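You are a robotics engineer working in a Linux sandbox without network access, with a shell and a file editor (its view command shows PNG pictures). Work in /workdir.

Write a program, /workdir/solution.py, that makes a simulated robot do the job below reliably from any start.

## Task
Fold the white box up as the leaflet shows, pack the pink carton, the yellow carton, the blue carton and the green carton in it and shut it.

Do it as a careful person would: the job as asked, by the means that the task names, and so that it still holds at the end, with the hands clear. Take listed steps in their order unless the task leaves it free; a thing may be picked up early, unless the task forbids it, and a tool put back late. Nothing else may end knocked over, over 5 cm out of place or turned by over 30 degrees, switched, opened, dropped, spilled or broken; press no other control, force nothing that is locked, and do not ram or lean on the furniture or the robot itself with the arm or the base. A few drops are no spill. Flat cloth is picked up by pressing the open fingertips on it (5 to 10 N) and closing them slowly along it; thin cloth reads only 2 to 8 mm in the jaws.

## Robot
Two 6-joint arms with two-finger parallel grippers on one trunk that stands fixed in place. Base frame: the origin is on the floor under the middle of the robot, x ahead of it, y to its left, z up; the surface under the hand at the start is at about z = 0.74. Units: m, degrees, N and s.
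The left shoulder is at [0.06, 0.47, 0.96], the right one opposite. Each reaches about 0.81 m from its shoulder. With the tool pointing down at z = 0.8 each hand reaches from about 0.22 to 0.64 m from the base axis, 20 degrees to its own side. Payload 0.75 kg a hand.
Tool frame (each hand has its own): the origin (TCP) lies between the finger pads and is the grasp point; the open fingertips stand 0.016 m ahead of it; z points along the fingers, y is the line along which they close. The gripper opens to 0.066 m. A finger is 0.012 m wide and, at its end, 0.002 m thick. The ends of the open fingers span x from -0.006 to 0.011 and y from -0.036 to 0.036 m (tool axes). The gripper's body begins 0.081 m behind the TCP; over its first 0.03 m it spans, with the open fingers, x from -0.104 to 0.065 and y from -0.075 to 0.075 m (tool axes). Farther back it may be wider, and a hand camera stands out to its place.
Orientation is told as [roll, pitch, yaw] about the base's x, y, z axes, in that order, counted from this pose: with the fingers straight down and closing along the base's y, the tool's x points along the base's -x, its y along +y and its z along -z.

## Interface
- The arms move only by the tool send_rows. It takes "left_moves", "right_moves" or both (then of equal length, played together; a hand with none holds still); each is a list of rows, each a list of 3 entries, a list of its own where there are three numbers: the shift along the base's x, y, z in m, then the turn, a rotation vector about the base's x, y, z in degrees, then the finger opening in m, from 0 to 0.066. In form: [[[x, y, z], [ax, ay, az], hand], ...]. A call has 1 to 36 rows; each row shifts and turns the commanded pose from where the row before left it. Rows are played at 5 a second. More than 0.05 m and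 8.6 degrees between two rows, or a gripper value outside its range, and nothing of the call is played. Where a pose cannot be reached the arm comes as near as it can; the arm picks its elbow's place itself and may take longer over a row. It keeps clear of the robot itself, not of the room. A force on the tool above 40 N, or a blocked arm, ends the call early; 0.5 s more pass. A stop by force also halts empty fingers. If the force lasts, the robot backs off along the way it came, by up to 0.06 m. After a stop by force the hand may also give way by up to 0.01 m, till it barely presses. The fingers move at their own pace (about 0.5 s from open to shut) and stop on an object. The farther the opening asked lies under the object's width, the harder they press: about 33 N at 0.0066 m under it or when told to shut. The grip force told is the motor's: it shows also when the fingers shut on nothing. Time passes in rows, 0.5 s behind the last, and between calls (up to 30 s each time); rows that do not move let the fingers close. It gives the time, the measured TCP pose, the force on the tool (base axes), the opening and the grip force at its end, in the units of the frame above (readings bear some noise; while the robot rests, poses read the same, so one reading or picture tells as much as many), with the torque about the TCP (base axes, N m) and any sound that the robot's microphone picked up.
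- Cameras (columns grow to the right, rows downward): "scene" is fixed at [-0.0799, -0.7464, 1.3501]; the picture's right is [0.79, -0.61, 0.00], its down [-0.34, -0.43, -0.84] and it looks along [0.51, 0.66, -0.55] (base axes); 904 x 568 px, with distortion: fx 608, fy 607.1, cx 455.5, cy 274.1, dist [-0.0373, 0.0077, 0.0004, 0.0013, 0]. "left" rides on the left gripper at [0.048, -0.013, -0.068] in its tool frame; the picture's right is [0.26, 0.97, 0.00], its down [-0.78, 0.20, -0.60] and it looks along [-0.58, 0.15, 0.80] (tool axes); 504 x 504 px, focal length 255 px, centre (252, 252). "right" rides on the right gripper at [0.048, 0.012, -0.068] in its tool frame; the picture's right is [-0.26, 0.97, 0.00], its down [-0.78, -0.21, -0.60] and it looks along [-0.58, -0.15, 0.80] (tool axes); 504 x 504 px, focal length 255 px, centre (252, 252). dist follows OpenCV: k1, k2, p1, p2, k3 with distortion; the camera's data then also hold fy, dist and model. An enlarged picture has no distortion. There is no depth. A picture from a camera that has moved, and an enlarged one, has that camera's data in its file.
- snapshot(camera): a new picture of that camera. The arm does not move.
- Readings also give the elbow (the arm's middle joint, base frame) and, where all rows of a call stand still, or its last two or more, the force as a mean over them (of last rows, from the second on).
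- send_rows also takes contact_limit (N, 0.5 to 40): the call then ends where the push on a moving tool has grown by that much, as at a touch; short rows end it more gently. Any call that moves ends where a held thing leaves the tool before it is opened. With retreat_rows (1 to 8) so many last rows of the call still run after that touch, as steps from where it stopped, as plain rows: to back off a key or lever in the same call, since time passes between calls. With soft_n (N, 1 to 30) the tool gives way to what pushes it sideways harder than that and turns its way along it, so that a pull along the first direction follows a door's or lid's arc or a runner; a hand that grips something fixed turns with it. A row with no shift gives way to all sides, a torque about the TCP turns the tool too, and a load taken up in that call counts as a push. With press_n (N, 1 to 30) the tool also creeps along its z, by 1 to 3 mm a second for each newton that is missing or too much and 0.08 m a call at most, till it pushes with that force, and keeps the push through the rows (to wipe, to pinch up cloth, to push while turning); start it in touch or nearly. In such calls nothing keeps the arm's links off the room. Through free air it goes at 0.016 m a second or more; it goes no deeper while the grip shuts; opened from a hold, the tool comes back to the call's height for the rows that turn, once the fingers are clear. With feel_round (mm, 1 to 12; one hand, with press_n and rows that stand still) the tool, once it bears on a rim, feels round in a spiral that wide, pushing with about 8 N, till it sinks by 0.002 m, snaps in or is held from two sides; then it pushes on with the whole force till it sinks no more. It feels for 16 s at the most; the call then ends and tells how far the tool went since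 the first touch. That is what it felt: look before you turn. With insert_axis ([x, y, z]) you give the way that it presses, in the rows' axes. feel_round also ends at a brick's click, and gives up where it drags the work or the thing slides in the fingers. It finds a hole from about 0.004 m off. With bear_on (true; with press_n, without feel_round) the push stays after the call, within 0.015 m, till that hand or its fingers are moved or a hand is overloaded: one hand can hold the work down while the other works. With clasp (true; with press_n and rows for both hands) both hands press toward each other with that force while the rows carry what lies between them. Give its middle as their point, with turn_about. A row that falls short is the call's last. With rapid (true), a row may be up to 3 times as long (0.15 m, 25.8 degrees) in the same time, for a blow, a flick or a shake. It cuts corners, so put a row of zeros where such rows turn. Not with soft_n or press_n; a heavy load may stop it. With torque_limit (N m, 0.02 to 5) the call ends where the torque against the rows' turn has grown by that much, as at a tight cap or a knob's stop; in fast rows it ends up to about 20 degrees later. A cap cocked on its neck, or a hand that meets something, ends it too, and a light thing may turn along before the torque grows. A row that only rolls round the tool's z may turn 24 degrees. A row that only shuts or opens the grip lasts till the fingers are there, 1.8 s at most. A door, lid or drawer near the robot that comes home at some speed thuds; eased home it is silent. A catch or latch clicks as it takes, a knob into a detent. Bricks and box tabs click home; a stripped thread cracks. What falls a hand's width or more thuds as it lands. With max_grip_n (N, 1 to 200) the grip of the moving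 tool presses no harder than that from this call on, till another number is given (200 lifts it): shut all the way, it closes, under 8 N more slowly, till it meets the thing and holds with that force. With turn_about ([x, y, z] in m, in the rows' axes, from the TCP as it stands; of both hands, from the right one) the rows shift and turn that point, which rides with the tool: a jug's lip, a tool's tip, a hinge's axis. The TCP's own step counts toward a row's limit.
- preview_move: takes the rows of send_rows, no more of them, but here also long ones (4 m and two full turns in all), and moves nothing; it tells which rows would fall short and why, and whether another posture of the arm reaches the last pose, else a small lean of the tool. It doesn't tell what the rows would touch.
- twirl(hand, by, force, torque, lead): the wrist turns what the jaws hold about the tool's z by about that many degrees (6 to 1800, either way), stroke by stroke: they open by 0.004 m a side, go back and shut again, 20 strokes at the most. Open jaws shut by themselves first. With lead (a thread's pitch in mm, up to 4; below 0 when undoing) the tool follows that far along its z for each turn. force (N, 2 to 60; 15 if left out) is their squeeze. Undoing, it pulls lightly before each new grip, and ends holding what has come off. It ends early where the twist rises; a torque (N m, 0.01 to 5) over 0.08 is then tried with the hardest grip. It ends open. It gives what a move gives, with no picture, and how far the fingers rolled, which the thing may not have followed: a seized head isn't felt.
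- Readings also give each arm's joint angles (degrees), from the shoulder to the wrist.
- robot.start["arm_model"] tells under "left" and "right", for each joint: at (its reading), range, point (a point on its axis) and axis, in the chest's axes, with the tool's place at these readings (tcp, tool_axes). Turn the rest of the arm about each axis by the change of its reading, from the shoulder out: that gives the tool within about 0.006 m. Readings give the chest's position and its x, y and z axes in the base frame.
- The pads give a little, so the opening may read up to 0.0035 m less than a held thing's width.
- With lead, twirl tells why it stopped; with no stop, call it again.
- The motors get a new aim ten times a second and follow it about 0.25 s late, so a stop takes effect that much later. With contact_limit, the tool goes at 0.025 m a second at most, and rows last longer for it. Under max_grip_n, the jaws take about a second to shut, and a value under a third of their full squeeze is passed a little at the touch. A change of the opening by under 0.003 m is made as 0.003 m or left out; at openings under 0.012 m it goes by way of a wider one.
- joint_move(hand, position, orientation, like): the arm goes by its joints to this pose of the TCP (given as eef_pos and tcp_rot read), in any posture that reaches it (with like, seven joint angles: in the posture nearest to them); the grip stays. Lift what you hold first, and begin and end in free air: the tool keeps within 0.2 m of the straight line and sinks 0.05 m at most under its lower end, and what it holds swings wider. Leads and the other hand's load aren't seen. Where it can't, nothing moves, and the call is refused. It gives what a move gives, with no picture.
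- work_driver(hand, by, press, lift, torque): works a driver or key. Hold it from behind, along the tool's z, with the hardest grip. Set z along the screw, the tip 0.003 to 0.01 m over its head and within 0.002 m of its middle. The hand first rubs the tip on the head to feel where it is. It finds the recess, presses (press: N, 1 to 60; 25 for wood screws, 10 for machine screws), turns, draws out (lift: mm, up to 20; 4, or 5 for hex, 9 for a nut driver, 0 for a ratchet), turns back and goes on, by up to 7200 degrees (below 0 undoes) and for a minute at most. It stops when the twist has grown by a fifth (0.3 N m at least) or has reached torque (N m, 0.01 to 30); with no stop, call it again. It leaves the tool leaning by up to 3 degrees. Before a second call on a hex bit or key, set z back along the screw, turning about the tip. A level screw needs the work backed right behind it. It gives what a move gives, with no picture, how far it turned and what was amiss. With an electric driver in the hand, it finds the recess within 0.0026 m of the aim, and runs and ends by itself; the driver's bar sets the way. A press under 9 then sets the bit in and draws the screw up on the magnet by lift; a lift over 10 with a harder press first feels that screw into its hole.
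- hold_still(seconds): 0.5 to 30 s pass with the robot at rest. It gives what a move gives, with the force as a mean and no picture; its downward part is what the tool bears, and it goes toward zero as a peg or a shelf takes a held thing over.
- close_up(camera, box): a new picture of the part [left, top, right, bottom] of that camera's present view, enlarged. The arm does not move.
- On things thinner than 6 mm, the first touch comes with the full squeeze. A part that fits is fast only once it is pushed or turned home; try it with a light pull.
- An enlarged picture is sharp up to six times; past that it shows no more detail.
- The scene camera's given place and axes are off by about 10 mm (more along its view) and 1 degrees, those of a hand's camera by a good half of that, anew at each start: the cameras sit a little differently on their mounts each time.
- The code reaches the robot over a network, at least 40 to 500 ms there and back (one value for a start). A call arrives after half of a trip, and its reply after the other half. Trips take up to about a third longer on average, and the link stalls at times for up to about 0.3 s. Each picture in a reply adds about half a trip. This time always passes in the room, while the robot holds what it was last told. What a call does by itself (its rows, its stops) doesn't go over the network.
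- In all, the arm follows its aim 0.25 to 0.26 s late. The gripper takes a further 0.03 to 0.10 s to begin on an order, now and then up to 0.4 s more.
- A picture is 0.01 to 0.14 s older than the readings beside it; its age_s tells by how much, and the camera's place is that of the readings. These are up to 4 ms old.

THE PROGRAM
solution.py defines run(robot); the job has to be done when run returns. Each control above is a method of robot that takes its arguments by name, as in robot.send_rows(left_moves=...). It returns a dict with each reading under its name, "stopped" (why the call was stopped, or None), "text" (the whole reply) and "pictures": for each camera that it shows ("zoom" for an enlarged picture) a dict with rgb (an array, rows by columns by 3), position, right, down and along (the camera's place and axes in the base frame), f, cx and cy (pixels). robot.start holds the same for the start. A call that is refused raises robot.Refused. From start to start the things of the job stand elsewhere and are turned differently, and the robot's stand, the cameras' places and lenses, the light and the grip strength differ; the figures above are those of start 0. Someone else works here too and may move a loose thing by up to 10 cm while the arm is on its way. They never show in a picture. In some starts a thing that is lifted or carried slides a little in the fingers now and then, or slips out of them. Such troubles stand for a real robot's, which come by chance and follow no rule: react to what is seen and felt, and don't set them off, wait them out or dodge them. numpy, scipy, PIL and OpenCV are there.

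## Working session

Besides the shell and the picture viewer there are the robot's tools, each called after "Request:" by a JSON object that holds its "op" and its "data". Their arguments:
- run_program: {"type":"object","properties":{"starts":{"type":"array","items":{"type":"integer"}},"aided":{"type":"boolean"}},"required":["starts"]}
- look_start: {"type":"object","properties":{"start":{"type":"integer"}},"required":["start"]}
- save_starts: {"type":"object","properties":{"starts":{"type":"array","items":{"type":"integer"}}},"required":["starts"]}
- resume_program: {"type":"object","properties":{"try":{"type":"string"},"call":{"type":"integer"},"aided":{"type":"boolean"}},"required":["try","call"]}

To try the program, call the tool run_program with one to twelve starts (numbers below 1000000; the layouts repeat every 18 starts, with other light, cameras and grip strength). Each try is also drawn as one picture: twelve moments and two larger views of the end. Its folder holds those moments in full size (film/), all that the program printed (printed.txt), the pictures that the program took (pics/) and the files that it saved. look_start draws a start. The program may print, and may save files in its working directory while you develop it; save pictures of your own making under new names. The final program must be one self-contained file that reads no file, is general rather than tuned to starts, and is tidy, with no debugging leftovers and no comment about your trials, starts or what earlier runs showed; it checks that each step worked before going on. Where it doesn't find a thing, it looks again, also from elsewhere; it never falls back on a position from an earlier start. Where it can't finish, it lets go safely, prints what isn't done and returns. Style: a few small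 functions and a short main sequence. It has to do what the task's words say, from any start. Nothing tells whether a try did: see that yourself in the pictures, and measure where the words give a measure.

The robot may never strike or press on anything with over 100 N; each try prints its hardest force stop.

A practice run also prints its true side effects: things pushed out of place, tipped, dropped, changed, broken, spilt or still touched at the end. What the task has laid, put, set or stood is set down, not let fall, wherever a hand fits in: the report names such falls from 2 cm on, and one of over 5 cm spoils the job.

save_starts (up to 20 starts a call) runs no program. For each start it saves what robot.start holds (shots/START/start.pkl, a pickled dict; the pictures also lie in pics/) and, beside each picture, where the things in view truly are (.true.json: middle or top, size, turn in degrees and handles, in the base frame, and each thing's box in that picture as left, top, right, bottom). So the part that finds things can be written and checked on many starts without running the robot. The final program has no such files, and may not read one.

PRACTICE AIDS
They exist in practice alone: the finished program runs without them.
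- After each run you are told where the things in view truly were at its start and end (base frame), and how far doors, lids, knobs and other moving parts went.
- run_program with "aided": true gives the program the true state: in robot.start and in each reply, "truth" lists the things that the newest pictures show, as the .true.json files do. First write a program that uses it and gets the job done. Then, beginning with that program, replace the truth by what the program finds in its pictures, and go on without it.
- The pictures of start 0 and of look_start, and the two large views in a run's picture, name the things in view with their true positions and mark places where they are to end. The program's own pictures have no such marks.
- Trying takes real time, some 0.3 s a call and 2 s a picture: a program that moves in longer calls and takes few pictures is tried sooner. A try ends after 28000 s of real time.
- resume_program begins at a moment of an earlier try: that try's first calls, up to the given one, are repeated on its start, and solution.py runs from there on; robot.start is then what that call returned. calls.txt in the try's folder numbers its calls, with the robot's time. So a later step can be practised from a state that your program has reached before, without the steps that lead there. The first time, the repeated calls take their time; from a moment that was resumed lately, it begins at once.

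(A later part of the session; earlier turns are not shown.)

```bash
cd /workdir && cat src/f_lid.py src/g_main.py; sed -n 350,368p src/a_base.py; cat dev/devtools.py; cat dev/go.sh dev/b2.py
```

```text
# ---------------------------------------------------------------- the lid

LID_HINGE, LID, LID_SHUT = np.array([-3, 55.0]), 152.2, 84
SHUT = {'back wall': 89, 'lid': 93, 'lid flap': 88, 'left lid wing': 94, 'right lid wing': 94}


def on_wall_top(cell, rise=0.0, press=0.0):
    """The left hand's open fingertips on the front wall, the hand leaning out of the lid's way."""
    return Pose(cell.at(58, -77.5, 60.5 + rise), turn(cell.way(45, 0)) @ pointing_down(cell.way(1, 0)), 44, -Z * press)


def on_flap(cell, side, angle, gap, reach=26):
    """The right hand holding the lid's flap, with the lid at this angle from the table."""
    slope = cell.angle('lid flap') + angle * 1.1
    place = 205 * heading(angle) + reach * heading(slope) + (0, HALF_CARD)
    return Section(cell, cell.right, (0, 81.5), (0, 1), side).pose(MIDDLE, *place, 90 - slope, gap)


def behind_lid(cell, angle, reach, lean):
    y, z = reach * heading(angle) + 4 * heading(angle - 90)
    return Pose(cell.at(45 - angle, 81.5 + y, HALF_CARD + z), leaning_out(cell, -lean), 0)


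def on_lid(slope, reach):
    """A point of the lid's outer face, in the section through its crease."""
    return LID_HINGE + reach * heading(slope) + HALF_CARD * heading(slope + 90)


def lid_section(cell):
    return Section(cell, cell.right, (-45, 81.5), (0, -1), 1)


def pushing(cell, slope, reach, lean, gap):
    return lid_section(cell).pose(INNER, *on_lid(slope, reach), lean, gap)


def hooking(cell, slope, flap, reach):
    """One fingertip on the lid at this slope, the other on its flap at this angle."""
    x, z = (LID_HINGE + LID * heading(slope) + 29 * heading(slope - flap) + HALF_CARD * heading(slope - flap + 90)
            - on_lid(slope, reach))
    return pushing(cell, slope, reach, atan2(-z, x), min(OPEN, np.hypot(x, z)))


def lid_plans(cell):
    closing = (cell.right, behind_lid(cell, 4, 245, 40), behind_lid(cell, 90, 160, 55), pushing(cell, 90, 110, -55, 0),
               pushing(cell, 33, 110, -52, OPEN), hooking(cell, 29, 112, 98), hooking(cell, 12, 112, 95))
    return {side: [(cell.left, on_wall_top(cell, 0, 20)), closing,
                   (cell.right, *(on_flap(cell, side, angle, 36) for angle in (0, 25, 50)))] for side in (1, -1)}


def pin_wall_top(cell):
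    cell.travel(cell.left, on_wall_top(cell)._replace(p=cell.at(40, -130, 130), gap=OPEN))
    if not cell.look(cell.left, 12, 4, least=0.42):
        raise Failed('the box is not where it was')
    cell.move(cell.left, [on_wall_top(cell, rise) for rise in (30, 7)])
    cell.left.trim()
    cell.move(cell.left, [on_wall_top(cell, 0, press) for press in (2, 20)])
    log('pin', cell.left.force, cell.left.pose().p - on_wall_top(cell, 0).p)


def lift_lid(cell, side):
    """Lift the lid by its flap, so that it stays high enough for the fingers to pass under its end."""
    arm = cell.right
    cell.travel(arm, on_flap(cell, side, 0, OPEN, 75))
    cell.confirm(arm)
    cell.move(arm, [on_flap(cell, side, 0, 36, reach) for reach in (60, 26)], shift=15)
    cell.move(arm, [on_flap(cell, side, 0, 0)], max_grip_n=10)
    cell.move(arm, [on_flap(cell, side, angle, 0) for angle in range(10, 51, 10)], shift=14)
    peek(cell, lid_section(cell), 'lifted')
    cell.wait(1)
    if arm.opening < 0.8:
        raise Failed('the lid is not in the hand')
    cell.move(arm, [on_flap(cell, side, angle, 0) for angle in (40, 30, 18)], shift=14)
    cell.move(arm, [on_flap(cell, side, 18, 36, reach) for reach in (26, 26, 65)], shift=15, max_grip_n=200)
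    cell.expect('back wall', 14, 5)
    peek(cell, lid_section(cell), 'let go')


def raise_lid(cell):
    """Push the lid and the back wall upright from behind, with the fingers shut, and the lid on over the box."""
    cell.travel(cell.right, behind_lid(cell, 4, 245, 40), 80)
    cell.tallest = 215
    cell.move(cell.right, [behind_lid(cell, *pose) for pose in (
        (4, 188, 40), (25, 188, 40), (45, 183, 42), (65, 174, 48), (80, 162, 55), (90, 160, 55))], shift=14)
    cell.expect('back wall', 48, 10)
    peek(cell, lid_section(cell), 'raised')
    cell.move(cell.right, [pushing(cell, slope, 110, -55, 0) for slope in (90, 75, 60, 45, 33)], shift=12)


def raise_lid_again(cell):
    """Push a lid that was bent before near its crease: else the back wall lags, and the wings jam on the ears."""
    cell.travel(cell.right, pushing(cell, 175, 80, -55, 0))
    cell.move(cell.right, [pushing(cell, slope, reach, -55, 0) for slope, reach in (
        (45, 7), (38, 25), (30, 45), (31, 110))], shift=8)


def tuck_flap(cell):
    """Lower the lid under one fingertip, while the other bends the flap in, till its edge is behind the front wall."""
    arm, free = cell.right, cell.angle('lid flap')
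    cell.expect('lid', 43, 8)
    peek(cell, lid_section(cell), 'over')
    cell.move(arm, [pushing(cell, 32, 110, -52, OPEN)], shift=4, max_grip_n=200)
    cell.move(arm, [hooking(cell, 32, free - 15, 110), hooking(cell, 32, free + 5, 110)], shift=5, angle=4)
    for pose in ((31, 100, 104), (28, 112, 98), (24, 116, 95), (19, 118, 95), (15, 116, 95), (12, 112, 95)):
        arm.trim()
        cell.move(arm, [hooking(cell, *pose)], shift=5, angle=4)
        if pose[0] in (31, 12): peek(cell, lid_section(cell), 'h%d/%d' % pose[:2])
    cell.move(arm, [pushing(cell, 11, 95, 5, OPEN), pushing(cell, 10, 95, -15, OPEN)], shift=5)
    cell.move(arm, [pushing(cell, slope, 100, -15, OPEN) for slope in (6, 2, 0)], shift=5)
    peek(cell, lid_section(cell), 'shut')


def cartons_show(cell, view):
    """Whether a picture has several of the cartons' colours inside the box's walls."""
    corners = pixels(view.camera(cell.x), np.array([cell.at(x, y, 25) for x, y in PANELS['base'].outline]))
    inside = cv2.fillPoly(np.zeros((SIZE, SIZE), np.uint8), [np.int32(corners)], 1) & view.mount.clear
    return sum((mask & inside).sum() > 80 for mask in carton_colours(view.rgb).values()) > 1


def check_lid(cell):
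    """See that the cartons are covered, and that the picture doesn't rather show a lid that stands ajar."""
    cell.travel(cell.right, next(iter(cell.viewpoints(cell.right, (0, 0), 160, None)), cell.right.goal()))
    if cartons_show(cell, cell.view(cell.right)):
        raise Failed('the lid has sprung open')
    for name, angle in SHUT.items():
        cell.expect(name, angle, 1)
    cell.inspect()
    ajar = max((cell.sight.fit(x, cell.covariance, x) for x in (bent(cell.x, 'lid', angle) for angle in (68, 80))),
               key=lambda fit: fit.score)
    log('ajar', ajar.score, cell.fit.score)
    if ajar.score > cell.fit.score + 15:
        cell.expect('lid', min(ajar.x[angle_index('lid')], 80), 4)


def shut_lid(cell):
    side = make_room(cell, lambda: lid_plans(cell), 'back wall')
    cell.park(cell.right)
    pin_wall_top(cell)
    if cell.angle('lid') > 20:
        raise_lid_again(cell)
    else:
        if cell.angle('back wall') < 9:
            lift_lid(cell, side)
        raise_lid(cell)
    tuck_flap(cell)
    cell.move(cell.left, [on_wall_top(cell), on_wall_top(cell, 8), on_wall_top(cell)._replace(p=cell.at(58, -200, 150))])
    cell.wait(3)
    cell.move(cell.right, [lid_section(cell).pose(INNER, 95, z, -15, OPEN) for z in (65, 235)], shift=14)
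    cell.park(cell.left)
    check_lid(cell)


# ---------------------------------------------------------------- the job

def far_first(cell, part):
    return sorted((f'{side} {part}' for side in ('left', 'right')), key=lambda name: -cell.at(*PANELS[name].crease)[0])


def fold_walls(cell):
    for name in far_first(cell, 'side'):
        fold_flap(cell, name, 81, 95, limit=146)
        cell.repeat(lambda: turn_box_round(cell), lambda: abs(wrap(cell.x[YAW] - 180)) < 45, 8, 'the box is not turned')
    for name in far_first(cell, 'front ear') + far_first(cell, 'back ear'):
        fold_ear(cell, name)
    fold_flap(cell, 'inner wall', 56, 68)
    cell.repeat(lambda: raise_front_wall(cell), lambda: cell.angle('front wall') > 40, 4,
                'the front wall is not raised', 'front wall')
    cell.repeat(lambda: lock_front_wall(cell), lambda: cell.angle('front wall') > 84, 4,
                'the front wall is not locked', 'front wall')


def fold_lid(cell):
    for name in far_first(cell, 'lid wing'):
        fold_flap(cell, name, 92, 103)
    fold_flap(cell, 'lid flap', 64, 78)


def run(robot):
    cell = Cell(robot)
    try:
        survey(cell)
        fold_walls(cell)
        fold_lid(cell)
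        for colour in SPOTS:
            pack(cell, colour)
        cell.repeat(lambda: shut_lid(cell), lambda: cell.angle('lid') > LID_SHUT, 5, 'the lid is not shut', 'back wall')
    except Failed as trouble:
        print(f'Not done: {trouble}.')
    cell.hands_off()
    return white, (1 - nearest) * np.linalg.norm(points - eye, axis=1)


# ---------------------------------------------------------------- pictures

Camera = namedtuple('Camera', 'R eye f centre')
SIZE = 504
TIP_CORNERS = np.array([[5.2, -33, 0], [-5.1, -33, 0], [-5.1, 33, 0], [5.2, 33, 0]])
# The ways in which the flanks of each open finger leave its end, as the right hand's camera sees them.
FLANKS = np.array([[[-39, 22.5], [-8.2, 44]], [[21, 40], [45, 4]]])


def pixels(camera, points):
    d = (points - camera.eye) @ camera.R
    return camera.centre + camera.f * d[..., :2] / np.maximum(d[..., 2:], 1)


def brightness(picture):
    """Log brightness, in which an edge is as high in shadow as in light, and brown is dark."""


# ======== development only
import pickle, builtins, time
np.set_printoptions(precision=1, suppress=True, linewidth=170)
_log=open('log.txt','w')
def log(*a):
    builtins.print(*a,file=_log); _log.flush()
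def print(*a): log('PRINT',*a); builtins.print(*a)
TRUTH={}
def note(r):
    for t in r.get('truth',[]) or []: TRUTH[t['name'].replace('white box ','')]=t
def short(n): return ''.join(w[0] for w in n.split())
def true_angles(r=None):
    T={t['name'].replace('white box ',''):t for t in (r or {}).get('truth',[]) or []} if r else TRUTH
    return ' '.join('%s=%.1f'%(short(k),t['now']) for k,t in sorted(T.items()) if 'now' in t and abs(t['now'])>0.15)
def save(c):
    d={k:v for k,v in c.__dict__.items() if k in ('x','covariance','obstacles','table_edge','clicks','bad_places')}; d['cartons']={k:v and tuple(v) for k,v in c.cartons.items()}
    with open('states.pkl','ab') as f: pickle.dump((c.reply['clock'],d,{h:(tuple(m.camera),zlib.compress(np.packbits(m.clear)),m.misfit) for h,m in c.mounts.items()},[{k:(tuple(v) if k=='last' else v) for k,v in a.__dict__.items()} for a in c.arms]),f)
import zlib
_move,_look,_init,_recover,_view=Cell.move,Cell.look,Cell.__init__,Cell.recover,Cell.view
def _i(c,robot):
    _init(c,robot); note(robot.start)
    if 'SAVED' in globals():
        _,d,m,arms=SAVED; c.__dict__.update(d); c.cartons={k:v and Carton(*v) for k,v in c.cartons.items()}
        c.mounts={h:Mount(Camera(*v[0]),np.unpackbits(np.frombuffer(zlib.decompress(v[1]),np.uint8) if isinstance(v[1],bytes) else v[1]).reshape(504,504)>0,v[2]) for h,v in m.items()}
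        for a,d in zip(c.arms,arms): a.__dict__.update(d); a.last=Pose(*a.last)
def _r(c,arm):
    log('   STOP t%.0f'%c.reply['clock'],(c.reply['stopped'] or '')[:75],[v for k,v in c.reply.items() if 'out of reach' in k],arm.hand[0],arm.pose().p,arm.force)
    _recover(c,arm)
def _m(c,arm,poses,*a,**k):
    ok=_move(c,arm,poses,*a,**k); note(c.reply)
    s=[(k,v) for k,v in c.reply.items() if ('sound' in k or 'heard' in k or k!='text' and isinstance(v,str) and 'click' in v) and v]
    if s: log('   SOUND t%.0f'%c.reply['clock'],s)
    save(c); return ok
NLOOK=[0]; GOT={}
def _v(c,arm,picture=None):
    GOT.clear()
    if not picture: GOT.update(c.robot.snapshot(camera=arm.hand)); picture=GOT['pictures'][arm.hand]; c.reply['clock']=GOT.get('clock',c.reply['clock'])
    else: GOT.update(c.robot.start)
    note(GOT); NLOOK[0]+=1; view=_view(c,arm,picture)
    c.dump=dict(x=c.x.copy(),cov=c.covariance.copy(),hand=arm.hand,q=view.q,png=cv2.imencode('.png',view.rgb)[1],mount=(tuple(view.mount.camera),np.packbits(view.mount.clear),view.mount.misfit),other=tuple(c.other(arm).pose()),a=(),k={},truth=GOT.get('truth'),edge=c.table_edge)
    pickle.dump(c.dump,open('look%03d.pkl'%NLOOK[0],'wb'))
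    return view
def _l(c,arm,*a,**k):
    ok=_look(c,arm,*a,**k); k.pop('picture',None)
    view,x,exp,found=c.sight,c.fit.x,c.fit.expected,c.fit.found; t=TRUTH.get('white box')
    err='err %s %.0f'%(x[18:20]-np.array(t['centre'][:2])*1e3,wrap(x[YAW]-t['yaw'])) if t and any(u['name']=='white box' for u in GOT.get('truth') or []) else ''
    log('look%d'%NLOOK[0],arm.hand[0],'t%.0f'%c.reply['clock'],'ok' if ok else 'FAIL','%.2f/%d'%(c.fit.share,len(exp)),x[18:22],err,'|',' '.join('%s=%.0f'%(short(n),v) for n,v in zip(NAMES[1:],x[ANGLES]) if abs(v)>1),'| true',true_angles(GOT))
    im=view.rgb[...,::-1].copy(); cam=view.camera(x); uv=pixels(cam,rim_points(*place_panels(x[CENTRE],x[YAW],x[ANGLES]),slice(None)))
    for i in exp: cv2.circle(im,tuple(np.int32(uv[i]+.5).tolist()),1,(0,200,0) if i in found else (0,0,255),-1)
    cv2.imwrite('look%03d.jpg'%NLOOK[0],im)
    c.dump.update(a=tuple(tuple(v) if isinstance(v,tuple) else v for v in a),k={n:tuple(v) if isinstance(v,tuple) else v for n,v in k.items()},after=x)
    pickle.dump(c.dump,open('look%03d.pkl'%NLOOK[0],'wb'))
    save(c); return ok
Cell.move,Cell.look,Cell.__init__,Cell.recover,Cell.view=_m,_l,_i,_r,_v
def _wrap(name,before,after=None):
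    f=globals()[name]
    def g(c,*a,**k):
        log(name.upper(),'t%.0f'%c.reply['clock'],before(c,*a)); r=f(c,*a,**k)
        return r
    globals()[name]=g
_wrap('slide_box',lambda c,g,p:'%s -> %s %s'%(c.x[PLACE],p,'drag'*int(g.press.any())))
for _n in ('fold_flap','fold_ear','pack'): _wrap(_n,lambda c,n,*a:n)
for _n in ('raise_front_wall','lock_front_wall','shut_lid'): _wrap(_n,lambda c,*a:'')
_room=make_room
def make_room(c,plans,crease):
    key=_room(c,plans,crease); r=room_at(c,c.x[PLACE][None],plans()[key])[0]; k=card_room(c,c.x[PLACE][None],c.sweep(crease))[0]
    if min(r,k)<4: log('   TIGHT',key,'%.0f %.0f'%(r,k))
    return key
def trace(c,S,tag,name):
    if name in('wall top','inner wall'): name='wall top,inner wall'
    a=S.arm
    log('%-6s t%.0f'%(tag,c.reply['clock']),S.point[::-1][abs(S.point[0])<60] if tag[0]=='P' else '',S.side if tag[0]=='P' else '','o',S.tip(1),'i',S.tip(-1),'l %.1f'%S.lean(),'F',np.array([a.force@S.out,a.force@S.axis,a.force[2]]).round().astype(int),'g %.1f/%.0f'%(a.opening,a.grip))
def scene(c,box=None):
    if 'truth' not in c.robot.start: return ''
    r=c.robot.close_up(camera='scene',box=box) if box else c.robot.snapshot(camera='scene'); note(r); t=TRUTH['white box']
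    return '%s %s %s'%(true_angles(r),(np.array(t['centre'])*1e3).round().astype(int),t['yaw'])
def etrace(c,a,name,pose):
    p,R=a.pose()[:2]
    log('ear t%.0f'%c.reply['clock'],'err',p-pose.p,turn_vector(R@pose.R.T),'F',a.force,c.left.force[2],'g %.1f/%.0f'%(a.opening,a.grip),scene(c))
NP=[0]
def peek(c,S,tag,box=None):
    a=S.arm; NP[0]+=1
    log('%-6s t%.0f'%(tag,c.reply['clock']),'o',S.tip(1),'i',S.tip(-1),'l %.0f'%S.lean(),'F',np.array([a.force@S.out,a.force@S.axis,a.force[2]]).round().astype(int),'g %.0f/%.0f'%(a.opening,a.grip),scene(c,box) if not tag[0].isdigit() or NP[0]%4==0 else '')
def ctrace(c,colour,tag):
    a=c.left; scene(c); t=TRUTH.get(colour+' carton')
    log(tag,'t%.0f'%c.reply['clock'],a.pose().p,a.pose().p-a.goal().p,a.force,'g %.1f/%.0f'%(a.opening,a.grip),t and (np.array(t['centre'])*1e3,t['yaw']))
#!/bin/bash
cd /workdir; cat dev/xc.py dev/x.py > dev/xx.py; python3 dev/b2.py dev/xx.py "$@"
"""b2.py exp.py [run clock] : solution.py = src/*.py + devtools + exp (+ saved state)"""
import sys,pickle,glob
src=''.join(open(f).read() for f in sorted(glob.glob('/workdir/src/*.py')))
if sys.argv[1]!='final':
    src+=open('/workdir/dev/devtools.py').read()
    if len(sys.argv)>2:
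        d=glob.glob('/workdir/runs/%03d_*'%int(sys.argv[2].split(':')[0])+(sys.argv[2].split(':')[1] if ':' in sys.argv[2] else ''))[0]; t=float(sys.argv[3]); f=open(d+'/states.pkl','rb'); S=[]
        try:
            while True: S.append(pickle.load(f))
        except EOFError: pass
        st=min(S[::-1],key=lambda x:abs(x[0]-t))
        import zlib,base64
        src+='import zlib,base64\nSAVED=pickle.loads(zlib.decompress(base64.b64decode(%r)))\n'%base64.b64encode(zlib.compress(pickle.dumps(st)))
        calls=[l.split() for l in open(d+'/calls.txt')]
        print(d.split('/')[-1],'clock',st[0],'call',min(calls,key=lambda l:abs(float(l[1])-st[0]))[:4])
    src+=open(sys.argv[1]).read()
compile(src,'solution.py','exec')
open('/workdir/solution.py','w').write(src)
```

```bash
cd /workdir && cp -r src src_v5 && grep -n "LOCK_FRONT\|SHUT_LID\|PRINT\|STOP" runs/083_start29/log.txt | cut -c1-170 | head -40; echo; sed -n '/SHUT_LID/,$p' runs/083_start29/log.txt | cut -c1-260 | head -90
```

```text
41:   STOP t290 stopped in row 9 (right hand): the held thing left the tool; the commanded  [] r [ 299.8 -153.5  746.6] [-1.6 -1.8  2.6]
94:LOCK_FRONT_WALL t734 
153:PRINT Trying again: the inner wall does not roll in.
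157:LOCK_FRONT_WALL t881 
188:   STOP t951  ["row 1 (row 1: the arm would meet the robot's body; short by 0.006 m and 0.0 degrees)"] r [207.  -34.7 833.9] [0.8 0.  1.1]
189:PRINT Trying again: the right hand cannot get where it is needed.
192:LOCK_FRONT_WALL t973 
197:PRINT Trying again: the box is not where it was.
199:LOCK_FRONT_WALL t1026 
212:   STOP t1079 stopped in row 1 (left hand): the held thing left the tool; the commanded p [] l [356.5  -9.5 766.4] [0.2 1.3 1.3]
214:   STOP t1084 stopped in row 1 (left hand): the held thing left the tool; the commanded p [] l [358.5  -8.7 766. ] [-1.5  1.6 -0.1]
216:   STOP t1088 stopped in row 1 (left hand): the held thing left the tool; the commanded p [] l [358.1  -6.5 761. ] [-0.6 -0.6  1.3]
218:   STOP t1093 stopped in row 1 (left hand): the held thing left the tool; the commanded p [] l [357.6  -4.4 760.4] [-1.1  1.3 -0.5]
239:   STOP t1206 stopped in row 2 (right hand): the held thing left the tool; the commanded  [] r [ 364.9 -311.1  746.5] [ 0.7 -0.7  6.4]
252:   STOP t1285 stopped in row 15 (right hand): the held thing left the tool; the commanded [] r [ 288.2 -313.3  759.3] [0.4 0.6 8.5]
300:SHUT_LID t1609 
313:   STOP t1710 stopped in row 5 (right hand): the force on the tool passed its limit at 43 [] r [383.6 -92.9 832.9] [0.  0.1 6.5]
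314:PRINT Trying again: the right hand cannot get where it is needed.
316:SHUT_LID t1730 
326:PRINT Trying again: the lid has sprung open.
330:SHUT_LID t1848 
340:PRINT Trying again: the lid has sprung open.
342:SHUT_LID t1947 
354:SHUT_LID t2045 
360:   STOP t2075 stopped in row 6 (right hand): the force on the tool passed its limit at 43 [] r [ 439.4 -102.5  809.2] [-0.9 -0.7  5.2]
361:PRINT Trying again: the right hand cannot get where it is needed.

SHUT_LID t1609 
SLIDE_BOX t1609 [317.2 -70.6 197. ] -> [ 330. -140.  180.] 
look111 r t1621 ok 0.76/46 [317.3 -71.2 740.  197.1] err [ 2.3 -6.2] 0 | fw=88 wt=89 iw=91 lf=72 ls=89 lfe=90 lbe=81 llw=93 rs=89 rfe=90 rbe=84 rlw=95 | true fw=89.5 iw=88.5 lbe=80.8 lfe=89.6 llw=93.3 ls=89.4 rbe=83.4 rs=89.4 wt=90.7
look112 r t1635 ok 0.78/187 [ 331.1 -139.6  740.   179.5] err [ 1.1 -4.6] -1 | fw=90 wt=88 iw=91 lf=72 ls=89 lfe=91 lbe=81 llw=93 rs=88 rfe=90 rbe=84 rlw=95 | true iw=88.5 lbe=80.8 llw=93.2 ls=89.3 rbe=83.4 rlw=95.0 rs=89.4 wt=90.7
look113 l t1646 ok 0.83/113 [ 333.5 -137.9  740.   179.8] err [ 3.5 -2.9] -0 | fw=89 wt=88 iw=91 lf=72 ls=87 lfe=91 lbe=81 llw=93 rs=88 rfe=90 rbe=84 rlw=94 | true fw=89.5 iw=88.5 lfe=89.6 ls=89.3 lf=72.8 rfe=89.6 rlw=95.0 rs=89.4 wt=90.7
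pin [-2.   6.3 16.1] [-3.7  3.  -2.4]
look114 r t1652 ok 0.82/45 [ 331.8 -138.5  740.   179.4] err [ 1.8 -3.5] -1 | fw=89 wt=88 iw=91 lf=71 ls=87 lfe=91 lbe=81 llw=94 rs=88 rfe=90 rbe=84 rlw=94 | true fw=90.5 llw=93.2 ls=89.3 lf=72.8 rbe=83.4 rlw=95.0 rs=89.4 wt=90.6
lifted t1662 o [-114.9  178. ] i [-116.6  179.3] l 36 F [-3  2 -2] g 2/11 bw=22.0 fw=90.5 llw=93.2 ls=89.2 l=35.1 lf=66.7 rbe=83.4 rlw=95.0 rs=89.4 wt=89.9 [ 331 -136  744] 180.0
let go t1669 o [-174.6  129.9] i [-210.9  130.3] l 1 F [ 0 -1 -2] g 36/0 bw=5.9 fw=89.4 llw=93.2 ls=89.2 l=13.8 lf=69.4 rbe=83.4 rlw=95.0 rs=89.4 wt=89.8 [ 331 -137  741] -180.0
raised t1682 o [ -6.4 160.6] i [ -6.4 160.6] l -43 F [-4  2  2] g 0/20 bw=24.6 fw=89.7 lbe=89.7 llw=93.2 l=84.4 lf=69.4 rbe=89.5 rlw=95.0 rs=89.4 wt=89.7 [ 331 -137  742] -180.0
over   t1689 o [ 86.3 117.6] i [ 86.3 117.6] l -55 F [-3  2  2] g 0/20 bw=51.1 fw=89.5 lbe=127.5 llw=143.7 ls=89.2 l=98.0 lf=69.4 rlw=144.0 rs=89.4 wt=89.6 [ 331 -137  742] -180.0
h31/100 t1698 o [140.3 109.6] i [ 87.6 112.5] l 3 F [-3  2  2] g 53/0 fw=89.5 lbe=128.7 llw=146.0 ls=89.2 l=105.2 lf=69.3 rbe=128.3 rlw=146.3 rs=89.4 wt=89.1 [ 331 -137  741] -180.0
h12/112 t1705 o [143.7  64.9] i [88.7 84.3] l 20 F [-6  6 18] g 58/4 fw=89.5 lbe=128.9 llw=165.1 ls=89.9 l=115.6 lf=69.3 rbe=128.8 rlw=165.1 rs=90.1 wt=88.5 [ 331 -137  741] -180.0
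   STOP t1710 stopped in row 5 (right hand): the force on the tool passed its limit at 43 [] r [383.6 -92.9 832.9] [0.  0.1 6.5]
PRINT Trying again: the right hand cannot get where it is needed.
look115 r t1730 ok 0.63/420 [ 345.1 -113.6  740.   189.1] err [ 1.1 -3.6] 0 | fw=92 wt=88 iw=91 bw=24 l=66 lf=70 ls=88 lfe=91 lbe=82 llw=94 rs=90 rfe=90 rbe=85 rlw=98 | true bw=21.8 iw=93.2 llw=99.7 l=68.7 lf=69.4 rbe=92.3 rlw=99.8 rs=89.6 wt=86.0
SHUT_LID t1730 
SLIDE_BOX t1730 [ 345.1 -113.6  189.1] -> [ 370. -140.  172.] 
look116 r t1743 ok 0.74/27 [ 344.2 -113.2  740.   189.3] err [ 0.2 -3.2] 0 | fw=92 wt=88 iw=91 bw=24 l=66 lf=70 ls=88 lfe=91 lbe=81 llw=94 rs=90 rfe=90 rbe=85 rlw=98 | true bw=21.8 fw=89.5 iw=93.2 lbe=90.0 lfe=89.6 ls=89.5 l=68.7 lf=69.4 rs=89.6 wt=86.0
look117 r t1756 ok 0.64/176 [ 371.4 -141.4  740.   172.2] err [ 0.4 -2.4] 0 | fw=92 wt=88 iw=91 bw=24 l=65 lf=70 ls=87 lfe=91 lbe=88 llw=94 rs=90 rfe=90 rbe=88 rlw=100 | true fw=89.5 iw=93.2 llw=99.6 l=68.2 lf=69.4 rbe=92.2 rfe=89.6 rlw=99.7 rs=89.6 wt=86.0
look118 l t1767 ok 0.77/110 [ 373.8 -143.3  740.   172.4] err [ 2.8 -4.3] 0 | fw=92 wt=88 iw=91 bw=23 l=66 lf=70 ls=86 lfe=91 lbe=88 llw=94 rs=88 rfe=90 rbe=88 rlw=99 | true fw=89.5 iw=93.2 ls=89.0 l=68.2 lf=69.4 rfe=89.6 rlw=99.7 rs=89.6 wt=86.0
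pin [-0.9  3.4 16.5] [-2.2  0.1  0.2]
over   t1782 o [ 88.  113.2] i [ 88.  113.2] l -55 F [-1  1  0] g 0/20 fw=90.5 iw=93.3 lbe=127.9 llw=144.1 ls=89.1 l=78.1 lf=69.4 rfe=90.1 rs=89.7 wt=86.0 [ 376 -136  741] 175.0
h31/100 t1790 o [140.7 108.7] i [ 87.3 111.6] l 3 F [-3  2  1] g 54/0 fw=90.5 iw=93.4 llw=143.3 ls=89.1 l=94.4 lf=69.4 rfe=90.1 rlw=143.2 rs=89.7 wt=86.0 [ 376 -136  741] 175.0
h12/112 t1798 o [142.5  58.3] i [89.3 76.5] l 19 F [-3  2  4] g 56/0 fw=90.5 iw=93.4 lbe=127.7 llw=167.6 ls=89.8 l=110.0 lf=71.8 rfe=90.1 rs=90.1 wt=86.0 [ 376 -136  741] 175.0
shut   t1803 o [157.8  90.7] i [94.3 73. ] l -16 F [-13   8  29] g 66/2 fw=90.4 iw=94.5 lbe=129.7 llw=169.1 ls=90.0 l=110.3 lf=71.8 rfe=89.9 rs=90.2 wt=86.0 [ 382 -133  741] 179.0
PRINT Trying again: the lid has sprung open.
look120 r t1831 FAIL 0.64/240 [ 385.  -119.7  740.   182.4] err [ 2.  -3.7] -1 | fw=91 wt=88 iw=91 bw=79 l=43 lf=70 ls=86 lfe=91 lbe=88 llw=94 rs=89 rfe=90 rbe=88 rlw=100 | true bw=36.5 fw=89.5 iw=94.8 l=72.5 lf=71.8 rbe=92.3 rlw=102.1 rs=89.9 wt=84.4
look121 r t1841 FAIL 0.55/172 [ 382.7 -108.3  740.   182.6] err [-0.3  7.7] -0 | fw=92 wt=88 iw=91 bw=50 l=41 lf=70 ls=88 lfe=91 lbe=88 llw=94 rs=90 rfe=90 rbe=87 rlw=99 | true bw=36.5 fw=89.5 iw=94.8 lbe=90.0 l=72.5 lf=71.8 rbe=92.3 rlw=102.1 rs=89.9 wt=84.4
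look122 r t1848 ok 0.77/300 [ 383.9 -120.5  740.   182.6] err [ 0.9 -4.5] -0 | fw=90 wt=88 iw=91 bw=62 l=47 lf=67 ls=87 lfe=91 lbe=90 llw=94 rs=89 rfe=90 rbe=91 rlw=99 | true fw=89.5 iw=94.8 llw=102.3 l=72.5 lf=71.8 rbe=92.3 rlw=102.1 rs=89.9 wt=84.4
SHUT_LID t1848 
SLIDE_BOX t1848 [ 383.9 -120.5  182.6] -> [ 330. -110.  180.] 
look123 r t1856 ok 0.56/117 [ 384.1 -119.5  740.   182.8] err [ 1.1 -3.5] -0 | fw=90 wt=88 iw=91 bw=62 l=48 lf=67 ls=87 lfe=91 lbe=90 llw=94 rs=89 rfe=90 rbe=92 rlw=100 | true bw=36.5 fw=89.5 iw=94.8 l=72.5 lf=71.8 rbe=92.3 rfe=89.6 rlw=102.1 rs=89.9 wt=84.4
look124 r t1871 ok 0.57/220 [ 333.8 -109.2  740.   180.7] err [ 2.8 -5.2] -0 | fw=90 wt=88 iw=91 bw=63 l=46 lf=66 ls=87 lfe=91 lbe=90 llw=94 rs=88 rfe=89 rbe=92 rlw=100 | true bw=27.6 iw=94.8 llw=102.1 l=69.8 lf=73.6 rbe=92.2 rfe=89.6 rlw=101.9 rs=88.9 wt=84.4
look125 l t1882 ok 0.77/115 [ 334.2 -106.3  740.   180.8] err [ 3.2 -2.3] -0 | fw=89 wt=88 iw=91 bw=63 l=46 lf=66 ls=86 lfe=91 lbe=90 llw=94 rs=88 rfe=89 rbe=92 rlw=100 | true fw=89.5 iw=94.8 ls=89.8 l=69.8 lf=73.6 rbe=92.2 rfe=89.6 rs=88.9 wt=84.4
pin [ 0.2  2.7 14.3] [-0.8  1.8 -2.3]
over   t1896 o [ 88.3 113.4] i [ 88.3 113.4] l -55 F [-2  0  0] g 0/22 fw=90.5 iw=94.9 lbe=118.1 llw=144.1 ls=91.2 l=65.1 lf=73.3 rfe=90.9 rs=91.0 wt=84.3 [337 -99 741] -174.0
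h31/100 t1905 o [142.7 110.3] i [ 88.2 112.9] l 3 F [-3  3  1] g 55/0 fw=90.5 iw=94.9 llw=147.7 ls=91.5 l=69.7 lf=90.6 rfe=90.9 rlw=147.1 rs=91.5 wt=84.3 [338 -99 741] -174.0
h12/112 t1913 o [142.1  56.7] i [89.2 75.4] l 19 F [-4  4  3] g 56/2 fw=90.5 iw=94.9 llw=171.8 ls=91.5 l=92.9 lf=105.7 rfe=90.9 rlw=171.1 rs=91.5 wt=84.3 [338 -99 741] -174.0
shut   t1918 o [158.8  82.3] i [95.  65.3] l -15 F [-8  8 21] g 66/1 fw=90.5 iw=94.9 llw=172.0 ls=91.5 l=91.1 lf=86.7 rfe=90.9 rlw=172.0 rs=91.5 wt=84.3 [338 -99 741] -174.0
PRINT Trying again: the lid has sprung open.
look127 r t1947 ok 0.66/272 [340.8 -93.5 740.  190.5] err [ 2.8 -7.5] -1 | fw=87 wt=89 iw=91 bw=54 l=59 lf=68 ls=86 lfe=91 lbe=90 llw=94 rs=90 rfe=89 rbe=92 rlw=100 | true bw=47.9 fw=89.5 iw=94.9 l=62.1 lf=73.5 rbe=92.2 rlw=103.5 rs=91.4 wt=84.3
SHUT_LID t1947 
SLIDE_BOX t1947 [340.8 -93.5 190.5] -> [ 330. -140.  180.] 
look128 r t1960 ok 0.73/215 [338.4 -91.6 740.  190.9] err [ 0.4 -5.6] -0 | fw=89 wt=88 iw=91 bw=53 l=60 lf=68 ls=90 lfe=91 lbe=94 llw=100 rs=90 rfe=89 rbe=92 rlw=100 | true bw=47.9 fw=89.5 iw=94.9 lbe=90.0 llw=103.5 ls=91.4 l=62.1 lf=73.5 rs=91.4 wt=84.3
look129 r t1974 ok 0.59/277 [ 333.  -138.4  740.   179.1] err [ 2.  -7.4] 0 | fw=87 wt=88 iw=91 bw=49 l=62 lf=69 ls=90 lfe=91 lbe=94 llw=102 rs=91 rfe=89 rbe=95 rlw=99 | true bw=35.1 fw=89.5 iw=94.9 l=72.0 lf=73.4 rbe=92.2 rlw=103.4 rs=91.4 wt=84.2
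look130 l t1986 ok 0.82/128 [ 334.8 -133.4  740.   179.2] err [ 3.8 -2.4] 0 | fw=87 wt=88 iw=91 bw=49 l=62 lf=69 ls=87 lfe=91 lbe=94 llw=102 rs=90 rfe=89 rbe=94 rlw=99 | true fw=89.5 iw=94.9 ls=88.8 l=72.0 lf=73.4 rbe=92.2 rlw=103.4 rs=91.4 wt=84.2
pin [-1.   4.  15.8] [-2.7  0.9 -1.5]
over   t2000 o [ 89.5 112.7] i [ 89.5 112.7] l -55 F [-2  1 -2] g 0/21 bw=83.7 fw=90.5 iw=95.0 lbe=116.7 ls=90.3 l=64.8 lf=73.2 rlw=103.6 rs=91.4 wt=84.2 [ 336 -128  741] -177.0
h31/100 t2008 o [142.1 109.5] i [ 89.2 111.9] l 3 F [-1  1  1] g 53/1 bw=83.6 fw=90.5 iw=95.0 lbe=114.9 ls=91.2 l=65.0 lf=93.2 rlw=103.6 rs=91.4 wt=84.2 [ 336 -128  741] -177.0
h12/112 t2016 o [142.4  56.8] i [88.9 75.8] l 20 F [-1  2  2] g 57/1 bw=86.5 fw=90.5 iw=95.0 lbe=109.5 ls=91.5 l=80.6 lf=116.9 rlw=102.8 rs=91.4 wt=84.2 [ 336 -128  741] -178.0
shut   t2021 o [155.2  80.5] i [91.3 63.8] l -15 F [-7  5 21] g 66/0 bw=90.5 fw=90.5 iw=95.1 lbe=114.4 ls=91.4 l=83.9 lf=95.5 rlw=102.3 rs=91.4 wt=84.2 [ 336 -128  741] -178.0
look132 r t2045 ok 0.72/210 [ 338.8 -135.3  740.   182.4] err [ 2.8 -7.3] -1 | fw=88 wt=88 iw=91 bw=89 l=93 lf=88 ls=87 lfe=91 lbe=94 llw=94 rs=90 rfe=89 rbe=94 rlw=94 | true bw=86.9 fw=89.5 iw=95.1 l=83.7 lf=92.5 rbe=89.5 rlw=102.3 rs=91.4 wt=84.1
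ajar 183.49618920801592 132.29286923477517
SHUT_LID t2045 
SLIDE_BOX t2045 [ 338.8 -135.3  182.4] -> [ 330. -170.  180.] 
look133 r t2054 ok 0.62/72 [ 336.1 -135.1  740.   182.5] err [ 0.1 -7.1] -0 | fw=87 wt=88 iw=91 bw=90 l=81 lf=88 ls=91 lfe=91 lbe=94 llw=94 rs=90 rfe=89 rbe=95 rlw=94 | true bw=86.9 fw=89.5 iw=95.1 lbe=105.6 llw=167.7 ls=91.4 l=83.7 lf=92.5 wt=84.1
look134 r t2066 ok 0.86/134 [ 337.2 -154.7  740.   179.3] err [ 0.2 -3.7] 0 | fw=89 wt=88 iw=91 bw=90 l=85 lf=88 ls=91 lfe=91 lbe=94 llw=94 rs=91 rfe=89 rbe=94 rlw=94 | true bw=87.2 lbe=102.7 llw=170.3 ls=91.4 l=87.0 lf=91.1 rbe=89.5 wt=83.8
SLIDE_BOX t2066 [ 337.2 -154.7  179.3] -> [ 370. -170.  172.] 
look135 r t2072 ok 0.71/27 [ 337.  -154.9  740.   179.2] err [ 0.  -3.9] 0 | fw=89 wt=88 iw=91 bw=90 l=85 lf=88 ls=91 lfe=91 lbe=94 llw=94 rs=91 rfe=89 rbe=94 rlw=94 | true bw=87.2 fw=89.5 iw=95.4 lbe=102.7 llw=170.3 ls=91.4 l=87.0 lf=91.1 wt=83.8
   STOP t2075 stopped in row 6 (right hand): the force on the tool passed its limit at 43 [] r [ 439.4 -102.5  809.2] [-0.9 -0.7  5.2]
PRINT Trying again: the right hand cannot get where it is needed.
look136 r t2088 ok 0.89/100 [ 339.3 -151.7  740.   180.8] err [ 0.3 -5.7] -0 | fw=88 wt=88 iw=91 bw=89 l=86 lf=88 ls=91 lfe=91 lbe=94 llw=94 rs=91 rfe=89 rbe=94 rlw=94 | true bw=87.2 fw=89.5 iw=95.4 llw=129.6 ls=91.4 l=86.8 lf=91.3 rlw=102.2 rs=91.3 wt=83.7
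```

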